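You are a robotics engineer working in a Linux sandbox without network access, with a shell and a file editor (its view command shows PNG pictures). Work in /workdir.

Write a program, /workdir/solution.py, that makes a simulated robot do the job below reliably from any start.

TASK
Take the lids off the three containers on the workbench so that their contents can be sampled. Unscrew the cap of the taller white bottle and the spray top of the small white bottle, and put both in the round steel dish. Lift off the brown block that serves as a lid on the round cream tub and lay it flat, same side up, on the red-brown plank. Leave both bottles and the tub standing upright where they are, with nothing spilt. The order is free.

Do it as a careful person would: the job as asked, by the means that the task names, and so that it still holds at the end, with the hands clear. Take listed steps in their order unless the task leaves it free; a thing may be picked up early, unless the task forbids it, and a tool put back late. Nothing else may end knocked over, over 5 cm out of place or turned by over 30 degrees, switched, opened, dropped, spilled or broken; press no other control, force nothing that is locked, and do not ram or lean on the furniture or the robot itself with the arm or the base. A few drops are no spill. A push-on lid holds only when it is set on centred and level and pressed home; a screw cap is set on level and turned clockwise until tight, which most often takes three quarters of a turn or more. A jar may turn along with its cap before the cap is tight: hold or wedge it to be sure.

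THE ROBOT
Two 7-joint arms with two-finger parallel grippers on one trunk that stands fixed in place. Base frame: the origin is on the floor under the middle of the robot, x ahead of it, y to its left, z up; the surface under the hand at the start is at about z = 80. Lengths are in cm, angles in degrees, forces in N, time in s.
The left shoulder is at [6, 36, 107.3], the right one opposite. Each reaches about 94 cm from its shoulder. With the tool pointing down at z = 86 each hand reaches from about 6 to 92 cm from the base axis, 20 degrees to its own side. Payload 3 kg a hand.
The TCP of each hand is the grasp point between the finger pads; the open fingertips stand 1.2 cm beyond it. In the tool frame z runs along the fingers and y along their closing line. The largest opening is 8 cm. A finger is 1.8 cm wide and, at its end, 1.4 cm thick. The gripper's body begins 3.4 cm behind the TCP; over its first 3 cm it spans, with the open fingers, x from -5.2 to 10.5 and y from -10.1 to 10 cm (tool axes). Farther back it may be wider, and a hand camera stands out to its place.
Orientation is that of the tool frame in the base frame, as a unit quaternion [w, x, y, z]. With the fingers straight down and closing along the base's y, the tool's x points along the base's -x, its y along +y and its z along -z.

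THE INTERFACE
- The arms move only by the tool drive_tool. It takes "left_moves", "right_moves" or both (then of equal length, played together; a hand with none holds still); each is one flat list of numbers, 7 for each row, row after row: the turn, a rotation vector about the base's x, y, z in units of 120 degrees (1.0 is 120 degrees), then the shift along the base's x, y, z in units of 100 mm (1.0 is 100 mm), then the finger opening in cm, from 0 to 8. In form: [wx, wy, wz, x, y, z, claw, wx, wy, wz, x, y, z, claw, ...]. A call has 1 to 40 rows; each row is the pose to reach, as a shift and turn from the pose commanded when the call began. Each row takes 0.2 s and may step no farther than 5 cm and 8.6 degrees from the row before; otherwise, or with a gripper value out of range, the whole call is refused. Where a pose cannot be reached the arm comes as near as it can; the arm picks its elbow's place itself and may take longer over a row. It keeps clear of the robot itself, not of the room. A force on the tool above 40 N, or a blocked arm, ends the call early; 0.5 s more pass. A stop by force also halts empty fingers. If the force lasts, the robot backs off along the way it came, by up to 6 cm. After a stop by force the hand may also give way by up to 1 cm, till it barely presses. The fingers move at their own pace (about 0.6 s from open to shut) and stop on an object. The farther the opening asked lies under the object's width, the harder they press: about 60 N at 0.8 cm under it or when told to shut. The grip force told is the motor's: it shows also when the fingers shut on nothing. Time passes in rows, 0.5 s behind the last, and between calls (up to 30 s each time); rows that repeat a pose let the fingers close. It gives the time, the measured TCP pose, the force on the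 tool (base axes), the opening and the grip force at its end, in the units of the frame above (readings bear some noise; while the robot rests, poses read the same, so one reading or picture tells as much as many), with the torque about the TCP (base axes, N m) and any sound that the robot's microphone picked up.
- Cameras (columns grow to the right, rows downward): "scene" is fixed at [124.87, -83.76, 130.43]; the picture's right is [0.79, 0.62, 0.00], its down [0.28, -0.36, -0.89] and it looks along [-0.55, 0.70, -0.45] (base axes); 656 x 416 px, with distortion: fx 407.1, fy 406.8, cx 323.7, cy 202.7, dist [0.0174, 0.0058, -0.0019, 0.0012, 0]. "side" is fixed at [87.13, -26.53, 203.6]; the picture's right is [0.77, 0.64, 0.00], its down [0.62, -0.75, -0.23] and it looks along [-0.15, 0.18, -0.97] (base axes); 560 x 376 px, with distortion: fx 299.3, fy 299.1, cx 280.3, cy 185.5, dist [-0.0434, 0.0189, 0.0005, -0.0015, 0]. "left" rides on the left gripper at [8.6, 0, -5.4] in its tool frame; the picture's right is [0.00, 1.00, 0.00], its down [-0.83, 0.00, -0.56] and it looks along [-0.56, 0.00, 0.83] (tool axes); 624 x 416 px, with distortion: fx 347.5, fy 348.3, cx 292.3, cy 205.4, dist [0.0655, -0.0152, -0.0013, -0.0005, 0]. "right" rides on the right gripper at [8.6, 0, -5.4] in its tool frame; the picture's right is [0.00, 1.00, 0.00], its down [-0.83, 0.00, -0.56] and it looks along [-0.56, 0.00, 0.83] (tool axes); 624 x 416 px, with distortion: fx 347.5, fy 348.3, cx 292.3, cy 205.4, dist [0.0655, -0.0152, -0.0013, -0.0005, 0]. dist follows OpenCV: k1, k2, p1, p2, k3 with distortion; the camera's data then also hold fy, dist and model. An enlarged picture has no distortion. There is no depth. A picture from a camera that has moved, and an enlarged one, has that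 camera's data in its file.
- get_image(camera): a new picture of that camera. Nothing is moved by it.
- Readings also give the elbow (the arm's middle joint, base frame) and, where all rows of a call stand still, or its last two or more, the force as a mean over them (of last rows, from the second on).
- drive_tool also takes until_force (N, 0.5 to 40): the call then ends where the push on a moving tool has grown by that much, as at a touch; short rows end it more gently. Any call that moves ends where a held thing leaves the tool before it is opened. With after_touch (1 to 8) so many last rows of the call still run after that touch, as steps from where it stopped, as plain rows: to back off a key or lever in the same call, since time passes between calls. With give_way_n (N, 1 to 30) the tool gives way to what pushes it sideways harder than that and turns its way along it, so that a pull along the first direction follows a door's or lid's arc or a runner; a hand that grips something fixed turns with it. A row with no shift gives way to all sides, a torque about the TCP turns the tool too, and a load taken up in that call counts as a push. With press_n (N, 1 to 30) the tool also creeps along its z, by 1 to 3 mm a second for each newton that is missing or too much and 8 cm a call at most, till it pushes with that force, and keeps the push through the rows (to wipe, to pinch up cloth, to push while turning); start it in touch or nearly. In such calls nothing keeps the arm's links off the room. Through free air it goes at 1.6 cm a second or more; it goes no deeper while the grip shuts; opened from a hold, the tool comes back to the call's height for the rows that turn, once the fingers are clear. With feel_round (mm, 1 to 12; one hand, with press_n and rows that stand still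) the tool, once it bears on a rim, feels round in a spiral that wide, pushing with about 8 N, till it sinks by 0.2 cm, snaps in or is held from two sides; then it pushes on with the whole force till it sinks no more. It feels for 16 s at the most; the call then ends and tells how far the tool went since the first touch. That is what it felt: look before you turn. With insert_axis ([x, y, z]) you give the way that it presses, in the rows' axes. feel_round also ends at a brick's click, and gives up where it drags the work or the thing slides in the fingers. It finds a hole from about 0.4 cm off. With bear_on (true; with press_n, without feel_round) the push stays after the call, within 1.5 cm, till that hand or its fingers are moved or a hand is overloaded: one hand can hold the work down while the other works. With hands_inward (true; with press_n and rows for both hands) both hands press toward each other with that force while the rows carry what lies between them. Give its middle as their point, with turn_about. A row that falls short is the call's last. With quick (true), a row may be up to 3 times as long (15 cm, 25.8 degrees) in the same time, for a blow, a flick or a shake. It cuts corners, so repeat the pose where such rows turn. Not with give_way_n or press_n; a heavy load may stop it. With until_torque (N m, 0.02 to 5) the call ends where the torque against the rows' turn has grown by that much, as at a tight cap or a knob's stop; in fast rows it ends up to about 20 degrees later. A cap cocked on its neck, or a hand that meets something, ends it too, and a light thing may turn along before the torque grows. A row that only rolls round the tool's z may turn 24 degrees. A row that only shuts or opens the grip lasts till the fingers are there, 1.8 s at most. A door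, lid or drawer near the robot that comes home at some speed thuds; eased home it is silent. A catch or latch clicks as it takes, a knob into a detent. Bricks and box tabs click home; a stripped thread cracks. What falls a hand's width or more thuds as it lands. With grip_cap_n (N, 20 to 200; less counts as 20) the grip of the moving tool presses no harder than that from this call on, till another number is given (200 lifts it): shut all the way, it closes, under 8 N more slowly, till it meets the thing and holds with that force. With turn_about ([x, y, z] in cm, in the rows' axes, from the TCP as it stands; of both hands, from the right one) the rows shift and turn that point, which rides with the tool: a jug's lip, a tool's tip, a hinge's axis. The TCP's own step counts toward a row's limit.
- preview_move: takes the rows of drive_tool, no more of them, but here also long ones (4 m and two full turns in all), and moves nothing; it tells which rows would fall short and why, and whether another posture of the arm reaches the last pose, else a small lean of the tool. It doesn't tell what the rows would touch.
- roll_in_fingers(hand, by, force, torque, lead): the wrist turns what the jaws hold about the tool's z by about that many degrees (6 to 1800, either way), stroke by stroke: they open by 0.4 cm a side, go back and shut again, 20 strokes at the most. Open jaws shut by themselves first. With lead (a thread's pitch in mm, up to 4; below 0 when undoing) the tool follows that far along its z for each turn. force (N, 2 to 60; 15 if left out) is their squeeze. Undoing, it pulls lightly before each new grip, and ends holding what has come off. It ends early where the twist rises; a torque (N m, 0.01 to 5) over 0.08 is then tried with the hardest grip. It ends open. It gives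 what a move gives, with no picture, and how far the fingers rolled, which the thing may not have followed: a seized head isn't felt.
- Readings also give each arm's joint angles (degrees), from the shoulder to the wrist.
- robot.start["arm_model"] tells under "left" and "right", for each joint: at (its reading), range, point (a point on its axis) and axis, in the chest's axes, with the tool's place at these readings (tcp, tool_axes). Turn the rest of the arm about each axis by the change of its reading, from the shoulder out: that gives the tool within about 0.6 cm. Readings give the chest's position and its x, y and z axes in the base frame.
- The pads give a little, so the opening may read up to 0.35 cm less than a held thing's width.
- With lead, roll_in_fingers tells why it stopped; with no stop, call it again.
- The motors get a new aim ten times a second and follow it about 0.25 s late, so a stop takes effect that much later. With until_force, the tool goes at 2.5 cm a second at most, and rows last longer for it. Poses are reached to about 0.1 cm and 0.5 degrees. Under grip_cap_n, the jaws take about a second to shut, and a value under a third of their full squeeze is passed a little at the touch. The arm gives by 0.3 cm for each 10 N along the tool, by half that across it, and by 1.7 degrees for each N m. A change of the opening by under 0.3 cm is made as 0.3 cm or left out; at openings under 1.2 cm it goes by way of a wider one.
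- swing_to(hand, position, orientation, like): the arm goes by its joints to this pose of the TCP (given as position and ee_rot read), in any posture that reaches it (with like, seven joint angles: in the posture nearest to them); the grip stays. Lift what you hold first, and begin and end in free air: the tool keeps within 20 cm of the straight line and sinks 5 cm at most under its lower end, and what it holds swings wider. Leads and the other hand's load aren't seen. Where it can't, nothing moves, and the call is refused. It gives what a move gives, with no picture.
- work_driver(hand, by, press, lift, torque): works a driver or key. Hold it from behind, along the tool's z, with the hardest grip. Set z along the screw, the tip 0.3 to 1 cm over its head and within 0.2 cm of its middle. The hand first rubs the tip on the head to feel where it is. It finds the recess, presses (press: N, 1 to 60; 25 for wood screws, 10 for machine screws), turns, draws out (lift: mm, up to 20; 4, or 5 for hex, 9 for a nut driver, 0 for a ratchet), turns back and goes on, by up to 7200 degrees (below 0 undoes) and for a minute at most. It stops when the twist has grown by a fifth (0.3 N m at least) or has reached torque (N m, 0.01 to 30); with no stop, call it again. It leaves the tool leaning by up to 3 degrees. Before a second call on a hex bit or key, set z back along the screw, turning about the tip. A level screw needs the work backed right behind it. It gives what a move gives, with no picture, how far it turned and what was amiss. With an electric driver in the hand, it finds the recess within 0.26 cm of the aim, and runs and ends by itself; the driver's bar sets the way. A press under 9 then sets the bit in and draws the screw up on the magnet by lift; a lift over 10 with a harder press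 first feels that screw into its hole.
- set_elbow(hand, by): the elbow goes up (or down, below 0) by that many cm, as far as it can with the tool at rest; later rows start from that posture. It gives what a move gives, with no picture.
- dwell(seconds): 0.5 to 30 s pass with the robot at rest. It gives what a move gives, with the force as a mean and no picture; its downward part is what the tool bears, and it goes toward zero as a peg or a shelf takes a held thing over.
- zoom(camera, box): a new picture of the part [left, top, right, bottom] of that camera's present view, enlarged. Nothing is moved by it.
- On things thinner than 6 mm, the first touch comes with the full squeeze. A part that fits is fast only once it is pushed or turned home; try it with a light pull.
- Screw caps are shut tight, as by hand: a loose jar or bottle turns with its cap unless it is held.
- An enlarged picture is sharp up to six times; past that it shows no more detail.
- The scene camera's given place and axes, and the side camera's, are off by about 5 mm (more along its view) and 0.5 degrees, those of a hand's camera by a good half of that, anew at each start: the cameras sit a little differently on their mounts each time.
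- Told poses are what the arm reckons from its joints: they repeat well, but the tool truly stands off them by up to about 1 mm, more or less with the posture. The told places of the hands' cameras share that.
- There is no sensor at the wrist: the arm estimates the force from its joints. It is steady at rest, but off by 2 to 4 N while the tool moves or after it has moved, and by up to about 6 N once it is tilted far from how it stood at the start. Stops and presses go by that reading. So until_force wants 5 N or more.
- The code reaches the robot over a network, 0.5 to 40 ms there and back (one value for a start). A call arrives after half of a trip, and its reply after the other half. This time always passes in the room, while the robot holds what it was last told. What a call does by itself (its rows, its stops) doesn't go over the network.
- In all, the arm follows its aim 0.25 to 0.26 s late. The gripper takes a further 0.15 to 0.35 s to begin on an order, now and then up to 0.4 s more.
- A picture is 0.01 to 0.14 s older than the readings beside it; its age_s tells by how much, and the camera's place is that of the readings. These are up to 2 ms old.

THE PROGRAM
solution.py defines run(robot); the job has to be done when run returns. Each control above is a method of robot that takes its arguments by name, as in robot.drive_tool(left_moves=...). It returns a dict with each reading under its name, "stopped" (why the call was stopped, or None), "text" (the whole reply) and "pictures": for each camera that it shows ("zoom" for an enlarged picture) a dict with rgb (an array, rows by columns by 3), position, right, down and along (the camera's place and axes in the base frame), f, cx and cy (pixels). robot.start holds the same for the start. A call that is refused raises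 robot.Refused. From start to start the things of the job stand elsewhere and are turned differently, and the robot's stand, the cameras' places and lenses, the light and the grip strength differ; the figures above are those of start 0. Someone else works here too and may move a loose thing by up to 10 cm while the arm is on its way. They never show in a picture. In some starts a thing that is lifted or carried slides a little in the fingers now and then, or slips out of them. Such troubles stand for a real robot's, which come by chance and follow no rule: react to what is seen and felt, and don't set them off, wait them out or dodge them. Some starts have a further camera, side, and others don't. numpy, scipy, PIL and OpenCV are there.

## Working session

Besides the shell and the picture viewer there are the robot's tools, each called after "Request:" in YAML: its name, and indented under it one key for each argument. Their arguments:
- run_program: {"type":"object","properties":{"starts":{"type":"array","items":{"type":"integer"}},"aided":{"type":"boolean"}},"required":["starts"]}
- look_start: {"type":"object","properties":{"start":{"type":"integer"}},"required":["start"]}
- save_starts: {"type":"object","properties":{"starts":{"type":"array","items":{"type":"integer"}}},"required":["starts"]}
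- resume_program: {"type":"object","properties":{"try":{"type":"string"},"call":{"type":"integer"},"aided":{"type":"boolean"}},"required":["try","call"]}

Start 0 reads:
t: 0.0
left_position: [49.9, 37.73, 113.89]
left_ee_rot: [0.0, 0.0, 1.0, 0.0]
left_contact_force: [0.0, 0.0, 0.0]
left_wrist_torque: [0.0, 0.0, 0.0]
left_finger_gap: 7.99
left_finger_force: 0.0
left_joint angles: [-0.1, -21.3, -2.0, 130.9, -0.7, 70.4, -1.6]
left_elbow: [2.21, 36.31, 139.69]
right_position: [54.26, -17.12, 112.01]
right_ee_rot: [0.001, 0.001, 1.0, 0.0]
right_contact_force: [0.0, 0.0, 0.0]
right_wrist_torque: [0.0, 0.0, 0.0]
right_finger_gap: 7.99
right_finger_force: 0.0
right_joint angles: [15.1, -7.0, 6.0, 119.3, 0.8, 67.6, 20.8]
right_elbow: [9.9, -34.09, 139.7]
chest position: [-0.01, 0.01, 107.31]
chest axes: [[1.0, 0.0, 0.0], [0.0, 1.0, 0.0], [0.0, 0.0, 1.0]]
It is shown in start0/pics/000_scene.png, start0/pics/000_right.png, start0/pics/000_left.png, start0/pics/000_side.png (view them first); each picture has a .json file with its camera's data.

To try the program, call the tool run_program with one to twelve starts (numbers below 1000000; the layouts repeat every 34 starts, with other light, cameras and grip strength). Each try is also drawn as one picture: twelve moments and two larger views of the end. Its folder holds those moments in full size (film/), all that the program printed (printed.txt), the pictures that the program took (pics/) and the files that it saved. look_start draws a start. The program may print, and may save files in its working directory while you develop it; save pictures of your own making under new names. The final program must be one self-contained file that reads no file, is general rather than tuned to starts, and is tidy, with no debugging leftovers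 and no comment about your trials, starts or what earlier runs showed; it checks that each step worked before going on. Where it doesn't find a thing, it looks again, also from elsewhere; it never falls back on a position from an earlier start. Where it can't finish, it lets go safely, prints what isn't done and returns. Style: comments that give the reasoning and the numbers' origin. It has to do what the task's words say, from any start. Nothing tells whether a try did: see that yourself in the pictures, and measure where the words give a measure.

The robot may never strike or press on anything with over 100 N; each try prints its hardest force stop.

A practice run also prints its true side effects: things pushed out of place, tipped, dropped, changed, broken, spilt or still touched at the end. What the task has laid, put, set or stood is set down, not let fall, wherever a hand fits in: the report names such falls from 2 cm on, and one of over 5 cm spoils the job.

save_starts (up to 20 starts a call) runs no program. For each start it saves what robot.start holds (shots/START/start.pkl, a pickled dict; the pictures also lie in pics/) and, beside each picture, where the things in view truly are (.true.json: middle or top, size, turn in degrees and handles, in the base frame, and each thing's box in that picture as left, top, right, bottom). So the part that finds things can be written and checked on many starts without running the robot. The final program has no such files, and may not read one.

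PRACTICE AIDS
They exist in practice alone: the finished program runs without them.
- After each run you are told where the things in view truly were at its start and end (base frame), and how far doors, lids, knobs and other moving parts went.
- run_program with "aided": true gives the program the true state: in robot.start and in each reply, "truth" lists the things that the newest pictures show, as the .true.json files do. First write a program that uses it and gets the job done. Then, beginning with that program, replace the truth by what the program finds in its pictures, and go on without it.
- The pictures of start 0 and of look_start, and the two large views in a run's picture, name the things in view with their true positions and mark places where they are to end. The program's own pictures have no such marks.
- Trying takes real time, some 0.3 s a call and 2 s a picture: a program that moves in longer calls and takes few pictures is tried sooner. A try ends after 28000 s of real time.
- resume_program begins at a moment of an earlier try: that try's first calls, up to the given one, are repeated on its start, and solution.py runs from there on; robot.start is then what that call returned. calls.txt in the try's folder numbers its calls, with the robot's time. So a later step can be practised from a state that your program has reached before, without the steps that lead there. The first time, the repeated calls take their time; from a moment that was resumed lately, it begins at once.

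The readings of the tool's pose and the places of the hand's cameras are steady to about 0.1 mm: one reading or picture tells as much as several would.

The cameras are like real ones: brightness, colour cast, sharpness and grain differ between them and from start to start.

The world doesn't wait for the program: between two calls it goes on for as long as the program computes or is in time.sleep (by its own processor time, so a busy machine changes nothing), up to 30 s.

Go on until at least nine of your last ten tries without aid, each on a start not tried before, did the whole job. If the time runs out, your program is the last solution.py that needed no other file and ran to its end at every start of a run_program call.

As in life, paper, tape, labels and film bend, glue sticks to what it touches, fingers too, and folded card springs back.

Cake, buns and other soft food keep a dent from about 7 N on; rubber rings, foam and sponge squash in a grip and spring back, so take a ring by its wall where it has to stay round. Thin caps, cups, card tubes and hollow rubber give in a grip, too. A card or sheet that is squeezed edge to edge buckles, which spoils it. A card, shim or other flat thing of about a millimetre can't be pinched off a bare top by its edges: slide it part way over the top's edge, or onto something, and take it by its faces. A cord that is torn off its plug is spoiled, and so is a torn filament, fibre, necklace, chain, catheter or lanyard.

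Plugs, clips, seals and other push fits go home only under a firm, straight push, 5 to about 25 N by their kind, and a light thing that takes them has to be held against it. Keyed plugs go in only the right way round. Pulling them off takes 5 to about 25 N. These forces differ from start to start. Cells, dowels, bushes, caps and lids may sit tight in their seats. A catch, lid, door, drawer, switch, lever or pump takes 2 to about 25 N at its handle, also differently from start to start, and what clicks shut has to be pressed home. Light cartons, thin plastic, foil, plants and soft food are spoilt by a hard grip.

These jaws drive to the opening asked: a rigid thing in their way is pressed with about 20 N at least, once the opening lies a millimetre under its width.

```bash
cd /workdir; ls -laR . | head -50; for f in start0/pics/*.json; do echo $f; cat $f; echo; done; nproc; free -g; python3 -c "import sys, numpy, scipy, cv2, PIL; print(sys.version, numpy.__version__, scipy.__version__, cv2.__version__, PIL.__version__)"; pip list 2>/dev/null
```

```text
.:
total 16
drwxr-xr-x  4 agent agent 4096 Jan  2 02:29 .
drwxr-xr-x 22 root  root  4096 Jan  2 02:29 ..
drwxr-xr-x  2 agent agent 4096 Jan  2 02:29 pics
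drwxr-xr-x  3 agent agent 4096 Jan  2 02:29 start0

./pics:
total 8
drwxr-xr-x 2 agent agent 4096 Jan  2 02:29 .
drwxr-xr-x 4 agent agent 4096 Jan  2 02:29 ..

./start0:
total 12
drwxr-xr-x 3 agent agent 4096 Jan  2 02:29 .
drwxr-xr-x 4 agent agent 4096 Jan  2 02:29 ..
drwxr-xr-x 2 agent agent 4096 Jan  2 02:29 pics

./start0/pics:
total 1400
drwxr-xr-x 2 agent agent   4096 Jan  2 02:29 .
drwxr-xr-x 3 agent agent   4096 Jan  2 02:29 ..
-rw-r--r-- 1 agent agent    269 Jan  1  1970 000_left.json
-rw-r--r-- 1 agent agent 351698 Jan  1  1970 000_left.png
-rw-r--r-- 1 agent agent    273 Jan  1  1970 000_right.json
-rw-r--r-- 1 agent agent 285744 Jan  1  1970 000_right.png
-rw-r--r-- 1 agent agent    275 Jan  1  1970 000_scene.json
-rw-r--r-- 1 agent agent 439034 Jan  1  1970 000_scene.png
-rw-r--r-- 1 agent agent    272 Jan  1  1970 000_side.json
-rw-r--r-- 1 agent agent 326829 Jan  1  1970 000_side.png
start0/pics/000_left.json
{"position": [41.3, 37.76, 119.33], "right": [0.0, 1.0, 0.0003], "down": [0.8264, -0.0001, 0.5631], "along": [0.5631, 0.0003, -0.8264], "f": 347.5, "cx": 292.3, "cy": 205.4, "fy": 348.3, "dist": [0.0655, -0.0152, -0.0013, -0.0005, 0], "model": "radial", "age_s": 0.024}
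start0/pics/000_right.json
{"position": [45.47, -17.1, 117.42], "right": [0.0009, 1.0, 0.0012], "down": [0.8254, -0.0014, 0.5646], "along": [0.5646, 0.0004, -0.8254], "f": 347.5, "cx": 292.3, "cy": 205.4, "fy": 348.3, "dist": [0.0655, -0.0152, -0.0013, -0.0005, 0], "model": "radial", "age_s": 0.039}
start0/pics/000_scene.json
{"position": [124.87, -83.76, 130.43], "right": [0.7865, 0.6175, 0.0], "down": [0.2794, -0.3558, -0.8918], "along": [-0.5507, 0.7015, -0.4524], "f": 407.1, "cx": 323.7, "cy": 202.7, "fy": 406.8, "dist": [0.0174, 0.0058, -0.0019, 0.0012, 0], "model": "radial", "age_s": 0.027}
start0/pics/000_side.json
{"position": [87.13, -26.53, 203.6], "right": [0.7673, 0.6413, 0.0], "down": [0.6238, -0.7463, -0.232], "along": [-0.1488, 0.178, -0.9727], "f": 299.3, "cx": 280.3, "cy": 185.5, "fy": 299.1, "dist": [-0.0434, 0.0189, 0.0005, -0.0015, 0], "model": "radial", "age_s": 0.044}
2
               total        used        free      shared  buff/cache   available
Mem:               3           0           3           0           0           3
Swap:              0           0           0
3.13.15 (main, Aug  5 2026, 12:25:43) [GCC 15.3.0] 2.3.5 1.16.1 4.12.0 12.3.0
```

View /workdir/start0/pics/000_scene.png

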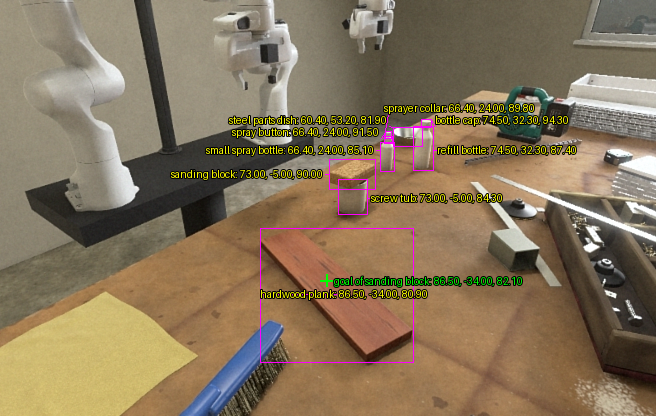

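View /workdir/start0/pics/000_right.png

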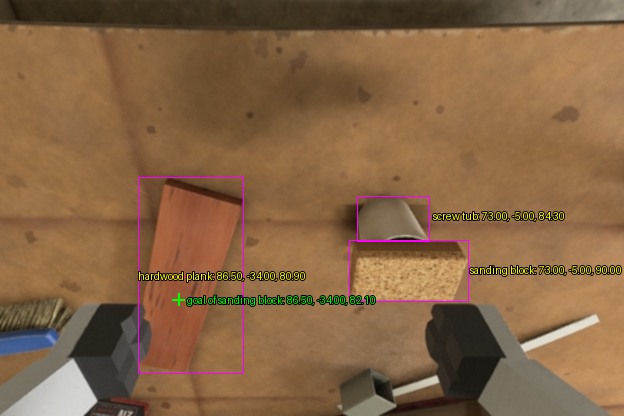

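View /workdir/start0/pics/000_left.png

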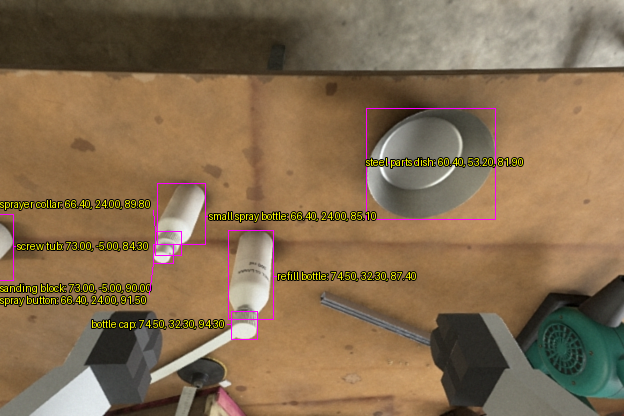

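View /workdir/start0/pics/000_side.png

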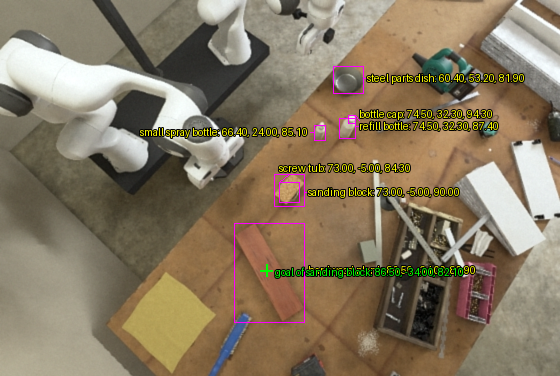

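Request:
save_starts:
  starts: [0,1,2,3,4,5,6,7,8,9,10,11,12,13,14,15,16,17,18,19]

```text
shots/0: start.pkl, pics/000_scene.true.json, pics/000_right.true.json, pics/000_left.true.json, pics/000_side.true.json
shots/1: start.pkl, pics/000_scene.true.json, pics/000_right.true.json, pics/000_left.true.json, pics/000_side.true.json
shots/2: start.pkl, pics/000_scene.true.json, pics/000_right.true.json, pics/000_left.true.json, pics/000_side.true.json
shots/3: start.pkl, pics/000_scene.true.json, pics/000_right.true.json, pics/000_left.true.json, pics/000_side.true.json
shots/4: start.pkl, pics/000_scene.true.json, pics/000_right.true.json, pics/000_left.true.json, pics/000_side.true.json
shots/5: start.pkl, pics/000_scene.true.json, pics/000_right.true.json, pics/000_left.true.json, pics/000_side.true.json
shots/6: start.pkl, pics/000_scene.true.json, pics/000_right.true.json, pics/000_left.true.json, pics/000_side.true.json
shots/7: start.pkl, pics/000_scene.true.json, pics/000_right.true.json, pics/000_left.true.json, pics/000_side.true.json
shots/8: start.pkl, pics/000_scene.true.json, pics/000_right.true.json, pics/000_left.true.json, pics/000_side.true.json
shots/9: start.pkl, pics/000_scene.true.json, pics/000_right.true.json, pics/000_left.true.json, pics/000_side.true.json
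shots/10: start.pkl, pics/000_scene.true.json, pics/000_right.true.json, pics/000_left.true.json, pics/000_side.true.json
shots/11: start.pkl, pics/000_scene.true.json, pics/000_right.true.json, pics/000_left.true.json, pics/000_side.true.json
shots/12: start.pkl, pics/000_scene.true.json, pics/000_right.true.json, pics/000_left.true.json, pics/000_side.true.json
shots/13: start.pkl, pics/000_scene.true.json, pics/000_right.true.json, pics/000_left.true.json, pics/000_side.true.json
shots/14: start.pkl, pics/000_scene.true.json, pics/000_right.true.json, pics/000_left.true.json, pics/000_side.true.json
shots/15: start.pkl, pics/000_scene.true.json, pics/000_right.true.json, pics/000_left.true.json, pics/000_side.true.json
shots/16: start.pkl, pics/000_scene.true.json, pics/000_right.true.json, pics/000_left.true.json, pics/000_side.true.json
shots/17: start.pkl, pics/000_scene.true.json, pics/000_right.true.json, pics/000_left.true.json, pics/000_side.true.json
shots/18: start.pkl, pics/000_scene.true.json, pics/000_right.true.json, pics/000_left.true.json, pics/000_side.true.json
shots/19: start.pkl, pics/000_scene.true.json, pics/000_right.true.json, pics/000_left.true.json, pics/000_side.true.json
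```

```bash
cd /workdir; ls -R shots/0; cat shots/0/pics/*.true.json; python3 -c "
import pickle
s=pickle.load(open('shots/0/start.pkl','rb'))
for k,v in s.items():
    if k=='pictures':
        for c,p in v.items(): print(c,{a:(b if a!='rgb' else b.shape) for a,b in p.items()})
    else: print(k,v)
"
```

```text
shots/0:
pics
start.pkl

shots/0/pics:
000_left.json
000_left.png
000_left.true.json
000_right.json
000_right.png
000_right.true.json
000_scene.json
000_scene.png
000_scene.true.json
000_side.json
000_side.png
000_side.true.json
{"time_s": 0.0, "things": [{"name": "refill bottle", "centre": [74.5, 32.3, 87.4], "size": [4.9, 4.9, 14.8], "yaw": -115.0, "tilt": 0, "foot_top_z": [80.0, 94.8], "box": [228, 230, 273, 319]}, {"name": "steel parts dish", "centre": [60.4, 53.2, 81.9], "size": [14.0, 13.6, 3.8], "yaw": -151.0, "tilt": 0, "foot_top_z": [80.0, 83.8], "box": [366, 108, 495, 219]}, {"name": "small spray bottle", "centre": [66.4, 24.0, 85.1], "size": [3.8, 3.8, 10.2], "yaw": -83.0, "tilt": 0, "foot_top_z": [80.0, 90.2], "box": [157, 183, 205, 244]}, {"name": "sanding block", "centre": [73.0, -5.0, 90.0], "size": [11.0, 6.2, 3.0], "yaw": 90.0, "tilt": 0, "foot_top_z": [88.5, 91.5], "box": [-42, 259, -9, 314]}, {"name": "hardwood plank", "centre": [86.5, -34.0, 80.9], "size": [38.0, 9.5, 1.8], "yaw": 161.0, "tilt": 0, "foot_top_z": [80.0, 81.8]}, {"name": "spray button", "centre": [66.4, 24.0, 91.5], "moves": "slides", "axis": [0.0, 0.0, -1.0], "now": -0.0, "shut_open": [0.0, 0.4], "box": [153, 244, 173, 263]}, {"name": "bottle cap", "centre": [74.5, 32.3, 94.3], "size": [2.8, 2.8, 1.6], "yaw": -115.0, "tilt": 0, "foot_top_z": [93.5, 95.1], "box": [231, 311, 257, 339]}, {"name": "sprayer collar", "centre": [66.4, 24.0, 89.8], "size": [2.4, 2.4, 1.4], "yaw": -83.0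, "tilt": 0, "foot_top_z": [89.1, 90.5], "box": [155, 231, 181, 255]}, {"name": "screw tub", "centre": [73.0, -5.0, 84.3], "size": [7.6, 7.4, 8.5], "yaw": 90.0, "tilt": 0, "foot_top_z": [80.0, 88.5], "box": [-41, 214, 13, 280]}]}{"time_s": 0.0, "things": [{"name": "refill bottle", "centre": [74.5, 32.3, 87.4], "size": [4.9, 4.9, 14.8], "yaw": -115.0, "tilt": 0, "foot_top_z": [80.0, 94.8]}, {"name": "steel parts dish", "centre": [60.4, 53.2, 81.9], "size": [14.0, 13.6, 3.8], "yaw": -151.0, "tilt": 0, "foot_top_z": [80.0, 83.8]}, {"name": "small spray bottle", "centre": [66.4, 24.0, 85.1], "size": [3.8, 3.8, 10.2], "yaw": -83.0, "tilt": 0, "foot_top_z": [80.0, 90.2]}, {"name": "sanding block", "centre": [73.0, -5.0, 90.0], "size": [11.0, 6.2, 3.0], "yaw": 90.0, "tilt": 0, "foot_top_z": [88.5, 91.5], "box": [349, 240, 468, 301]}, {"name": "hardwood plank", "centre": [86.5, -34.0, 80.9], "size": [38.0, 9.5, 1.8], "yaw": 161.0, "tilt": 0, "foot_top_z": [80.0, 81.8], "box": [138, 177, 243, 373]}, {"name": "spray button", "centre": [66.4, 24.0, 91.5], "moves": "slides", "axis": [0.0, 0.0, -1.0], "now": -0.0, "shut_open": [0.0, 0.4]}, {"name": "bottle cap", "centre": [74.5, 32.3, 94.3], "size": [2.8, 2.8, 1.6], "yaw": -115.0, "tilt": 0, "foot_top_z": [93.5, 95.1]}, {"name": "sprayer collar", "centre": [66.4, 24.0, 89.8], "size": [2.4, 2.4, 1.4], "yaw": -83.0, "tilt": 0, "foot_top_z": [89.1, 90.5]}, {"name": "screw tub", "centre": [73.0, -5.0, 84.3], "size": [7.6, 7.4, 8.5], "yaw": 90.0, "tilt": 0, "foot_top_z": [80.0, 88.5], "box": [357, 196, 429, 241]}]}{"time_s": 0.0, "things": [{"name": "refill bottle", "centre": [74.5, 32.3, 87.4], "size": [4.9, 4.9, 14.8], "yaw": -115.0, "tilt": 0, "foot_top_z": [80.0, 94.8], "box": [413, 126, 433, 170]}, {"name": "steel parts dish", "centre":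 [60.4, 53.2, 81.9], "size": [14.0, 13.6, 3.8], "yaw": -151.0, "tilt": 0, "foot_top_z": [80.0, 83.8], "box": [393, 127, 422, 146]}, {"name": "small spray bottle", "centre": [66.4, 24.0, 85.1], "size": [3.8, 3.8, 10.2], "yaw": -83.0, "tilt": 0, "foot_top_z": [80.0, 90.2], "box": [380, 142, 394, 171]}, {"name": "sanding block", "centre": [73.0, -5.0, 90.0], "size": [11.0, 6.2, 3.0], "yaw": 90.0, "tilt": 0, "foot_top_z": [88.5, 91.5], "box": [329, 159, 375, 189]}, {"name": "hardwood plank", "centre": [86.5, -34.0, 80.9], "size": [38.0, 9.5, 1.8], "yaw": 161.0, "tilt": 0, "foot_top_z": [80.0, 81.8], "box": [260, 228, 413, 362]}, {"name": "spray button", "centre": [66.4, 24.0, 91.5], "moves": "slides", "axis": [0.0, 0.0, -1.0], "now": -0.0, "shut_open": [0.0, 0.4], "box": [385, 131, 391, 138]}, {"name": "bottle cap", "centre": [74.5, 32.3, 94.3], "size": [2.8, 2.8, 1.6], "yaw": -115.0, "tilt": 0, "foot_top_z": [93.5, 95.1], "box": [421, 119, 431, 127]}, {"name": "sprayer collar", "centre": [66.4, 24.0, 89.8], "size": [2.4, 2.4, 1.4], "yaw": -83.0, "tilt": 0, "foot_top_z": [89.1, 90.5], "box": [384, 136, 392, 143]}, {"name": "screw tub", "centre": [73.0, -5.0, 84.3], "size": [7.6, 7.4, 8.5], "yaw": 90.0, "tilt": 0, "foot_top_z": [80.0, 88.5], "box": [338, 179, 367, 214]}]}{"time_s": 0.0, "things": [{"name": "refill bottle", "centre": [74.5, 32.3, 87.4], "size": [4.9, 4.9, 14.8], "yaw": -115.0, "tilt": 0, "foot_top_z": [80.0, 94.8], "box": [339, 118, 355, 138]}, {"name": "steel parts dish", "centre": [60.4, 53.2, 81.9], "size": [14.0, 13.6, 3.8], "yaw": -151.0, "tilt": 0, "foot_top_z": [80.0, 83.8], "box": [333, 66, 363, 93]}, {"name": "small spray bottle", "centre": [66.4, 24.0, 85.1], "size": [3.8, 3.8, 10.2], "yaw": -83.0, "tilt": 0, "foot_top_z": [80.0, 90.2], "box": [314,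 125, 325, 140]}, {"name": "sanding block", "centre": [73.0, -5.0, 90.0], "size": [11.0, 6.2, 3.0], "yaw": 90.0, "tilt": 0, "foot_top_z": [88.5, 91.5], "box": [274, 174, 304, 206]}, {"name": "hardwood plank", "centre": [86.5, -34.0, 80.9], "size": [38.0, 9.5, 1.8], "yaw": 161.0, "tilt": 0, "foot_top_z": [80.0, 81.8], "box": [234, 223, 304, 322]}, {"name": "spray button", "centre": [66.4, 24.0, 91.5], "moves": "slides", "axis": [0.0, 0.0, -1.0], "now": -0.0, "shut_open": [0.0, 0.4]}, {"name": "bottle cap", "centre": [74.5, 32.3, 94.3], "size": [2.8, 2.8, 1.6], "yaw": -115.0, "tilt": 0, "foot_top_z": [93.5, 95.1], "box": [348, 115, 355, 123]}, {"name": "sprayer collar", "centre": [66.4, 24.0, 89.8], "size": [2.4, 2.4, 1.4], "yaw": -83.0, "tilt": 0, "foot_top_z": [89.1, 90.5]}, {"name": "screw tub", "centre": [73.0, -5.0, 84.3], "size": [7.6, 7.4, 8.5], "yaw": 90.0, "tilt": 0, "foot_top_z": [80.0, 88.5], "box": [279, 182, 299, 202]}]}stopped None
text t: 0.0
left_position: [49.9, 37.73, 113.89]
left_ee_rot: [0.0, 0.0, 1.0, 0.0]
left_contact_force: [0.0, 0.0, 0.0]
left_wrist_torque: [0.0, 0.0, 0.0]
left_finger_gap: 7.99
left_finger_force: 0.0
left_joint angles: [-0.1, -21.3, -2.0, 130.9, -0.7, 70.4, -1.6]
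left_elbow: [2.21, 36.31, 139.69]
right_position: [54.26, -17.12, 112.01]
right_ee_rot: [0.001, 0.001, 1.0, 0.0]
right_contact_force: [0.0, 0.0, 0.0]
right_wrist_torque: [0.0, 0.0, 0.0]
right_finger_gap: 7.99
right_finger_force: 0.0
right_joint angles: [15.1, -7.0, 6.0, 119.3, 0.8, 67.6, 20.8]
right_elbow: [9.9, -34.09, 139.7]
chest position: [-0.01, 0.01, 107.31]
chest axes: [[1.0, 0.0, 0.0], [0.0, 1.0, 0.0], [0.0, 0.0, 1.0]]
t 0.0
left_position [49.9, 37.73, 113.89]
left_ee_rot [0.0, 0.0, 1.0, 0.0]
left_contact_force [0.0, 0.0, 0.0]
left_wrist_torque [0.0, 0.0, 0.0]
left_finger_gap 7.99
left_finger_force 0.0
left_joint angles [-0.1, -21.3, -2.0, 130.9, -0.7, 70.4, -1.6]
left_elbow [2.21, 36.31, 139.69]
right_position [54.26, -17.12, 112.01]
right_ee_rot [0.001, 0.001, 1.0, 0.0]
right_contact_force [0.0, 0.0, 0.0]
right_wrist_torque [0.0, 0.0, 0.0]
right_finger_gap 7.99
right_finger_force 0.0
right_joint angles [15.1, -7.0, 6.0, 119.3, 0.8, 67.6, 20.8]
right_elbow [9.9, -34.09, 139.7]
chest position [-0.01, 0.01, 107.31]
chest axes [[1.0, 0.0, 0.0], [0.0, 1.0, 0.0], [0.0, 0.0, 1.0]]
scene {'position': array([124.87, -83.76, 130.43]), 'right': array([0.7865, 0.6175, 0.    ]), 'down': array([ 0.2794, -0.3558, -0.8918]), 'along': array([-0.5507,  0.7015, -0.4524]), 'f': 407.1, 'cx': 323.7, 'cy': 202.7, 'fy': 406.8, 'dist': array([ 0.0174,  0.0058, -0.0019,  0.0012,  0.    ]), 'model': 'radial', 'age_s': 0.027, 'rgb': (416, 656, 3)}
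right {'position': array([ 45.47, -17.1 , 117.42]), 'right': array([9.0e-04, 1.0e+00, 1.2e-03]), 'down': array([ 0.8254, -0.0014,  0.5646]), 'along': array([ 5.646e-01,  4.000e-04, -8.254e-01]), 'f': 347.5, 'cx': 292.3, 'cy': 205.4, 'fy': 348.3, 'dist': array([ 0.0655, -0.0152, -0.0013, -0.0005,  0.    ]), 'model': 'radial', 'age_s': 0.039, 'rgb': (416, 624, 3)}
left {'position': array([ 41.3 ,  37.76, 119.33]), 'right': array([0.e+00, 1.e+00, 3.e-04]), 'down': array([ 8.264e-01, -1.000e-04,  5.631e-01]), 'along': array([ 5.631e-01,  3.000e-04, -8.264e-01]), 'f': 347.5, 'cx': 292.3, 'cy': 205.4, 'fy': 348.3, 'dist': array([ 0.0655, -0.0152, -0.0013, -0.0005,  0.    ]), 'model': 'radial', 'age_s': 0.024, 'rgb': (416, 624, 3)}
side {'position': array([ 87.13, -26.53, 203.6 ]), 'right': array([0.7673, 0.6413, 0.    ]), 'down': array([ 0.6238, -0.7463, -0.232 ]), 'along': array([-0.1488,  0.178 , -0.9727]), 'f': 299.3, 'cx': 280.3, 'cy': 185.5, 'fy': 299.1, 'dist': array([-0.0434,  0.0189,  0.0005, -0.0015,  0.    ]), 'model': 'radial', 'age_s': 0.044, 'rgb': (376, 560, 3)}
arm_model {'left': {'at': [-0.06, -21.32, -1.96, 130.94, -0.75, 70.41, -1.64], 'range': [[-164.0, 164.0], [-99.0, 99.0], [-164.0, 164.0], [6.0, 174.0], [-164.0, 164.0], [-33.0, 179.0], [-209.0, 119.0]], 'point': [[6.0, 36.0, 0.0], [6.0, 36.0, 0.0], [-5.49, 35.99, 29.44], [2.19, 36.28, 32.44], [41.11, 37.5, 27.31], [41.11, 37.5, 27.31], [49.9, 37.75, 16.6]], 'axis': [[0.0, 0.0, -1.0], [-0.001, 1.0, 0.0], [0.3636, 0.0004, -0.9316], [-0.0329, 0.9994, -0.0124], [-0.9415, -0.0268, 0.3359], [-0.0285, 0.9996, -0.0002], [0.0006, 0.0002, 1.0]], 'slides': [False, False, False, False, False, False, False], 'tcp': [49.9, 37.74, 6.6], 'tool_axes': [[-1.0, 0.0002, 0.0006], [0.0002, 1.0, -0.0002], [-0.0006, -0.0002, -1.0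]]}, 'right': {'at': [15.12, -7.04, 6.0, 119.34, 0.8, 67.59, 20.83], 'range': [[-164.0, 164.0], [-99.0, 99.0], [-164.0, 164.0], [6.0, 174.0], [-164.0, 164.0], [-33.0, 179.0], [-209.0, 119.0]], 'point': [[6.0, -36.0, 0.0], [6.0, -36.0, 0.0], [2.26, -37.01, 31.36], [9.9, -34.05, 32.37], [46.0, -20.24, 25.4], [46.0, -20.24, 25.4], [54.24, -17.11, 14.71]], 'axis': [[0.0, 0.0, 1.0], [-0.2608, 0.9654, 0.0], [-0.1182, -0.0319, 0.9925], [-0.3595, 0.933, -0.0128], [0.8648, 0.3281, -0.38], [-0.3546, 0.935, 0.0], [0.0011, 0.0005, -1.0]], 'slides': [False, False, False, False, False, False, False], 'tcp': [54.25, -17.11, 4.71], 'tool_axes': [[-1.0, 0.001, -0.0011], [0.001, 1.0, 0.0005], [0.0011, 0.0005, -1.0]]}}
```

Request:
save_starts:
  starts: [20,21,22,23,24,25,26,27,28,29,30,31,32,33,34,35,36,37,38,39]

```text
shots/20: start.pkl, pics/000_scene.true.json, pics/000_right.true.json, pics/000_left.true.json, pics/000_side.true.json
shots/21: start.pkl, pics/000_scene.true.json, pics/000_right.true.json, pics/000_left.true.json, pics/000_side.true.json
shots/22: start.pkl, pics/000_scene.true.json, pics/000_right.true.json, pics/000_left.true.json, pics/000_side.true.json
shots/23: start.pkl, pics/000_scene.true.json, pics/000_right.true.json, pics/000_left.true.json, pics/000_side.true.json
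shots/24: start.pkl, pics/000_scene.true.json, pics/000_right.true.json, pics/000_left.true.json, pics/000_side.true.json
shots/25: start.pkl, pics/000_scene.true.json, pics/000_right.true.json, pics/000_left.true.json, pics/000_side.true.json
shots/26: start.pkl, pics/000_scene.true.json, pics/000_right.true.json, pics/000_left.true.json, pics/000_side.true.json
shots/27: start.pkl, pics/000_scene.true.json, pics/000_right.true.json, pics/000_left.true.json, pics/000_side.true.json
shots/28: start.pkl, pics/000_scene.true.json, pics/000_right.true.json, pics/000_left.true.json, pics/000_side.true.json
shots/29: start.pkl, pics/000_scene.true.json, pics/000_right.true.json, pics/000_left.true.json, pics/000_side.true.json
shots/30: start.pkl, pics/000_scene.true.json, pics/000_right.true.json, pics/000_left.true.json, pics/000_side.true.json
shots/31: start.pkl, pics/000_scene.true.json, pics/000_right.true.json, pics/000_left.true.json, pics/000_side.true.json
shots/32: start.pkl, pics/000_scene.true.json, pics/000_right.true.json, pics/000_left.true.json, pics/000_side.true.json
shots/33: start.pkl, pics/000_scene.true.json, pics/000_right.true.json, pics/000_left.true.json, pics/000_side.true.json
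shots/34: start.pkl, pics/000_scene.true.json, pics/000_right.true.json, pics/000_left.true.json, pics/000_side.true.json
shots/35: start.pkl, pics/000_scene.true.json, pics/000_right.true.json, pics/000_left.true.json, pics/000_side.true.json
shots/36: start.pkl, pics/000_scene.true.json, pics/000_right.true.json, pics/000_left.true.json, pics/000_side.true.json
shots/37: start.pkl, pics/000_scene.true.json, pics/000_right.true.json, pics/000_left.true.json, pics/000_side.true.json
shots/38: start.pkl, pics/000_scene.true.json, pics/000_right.true.json, pics/000_left.true.json, pics/000_side.true.json
shots/39: start.pkl, pics/000_scene.true.json, pics/000_right.true.json, pics/000_left.true.json, pics/000_side.true.json
```

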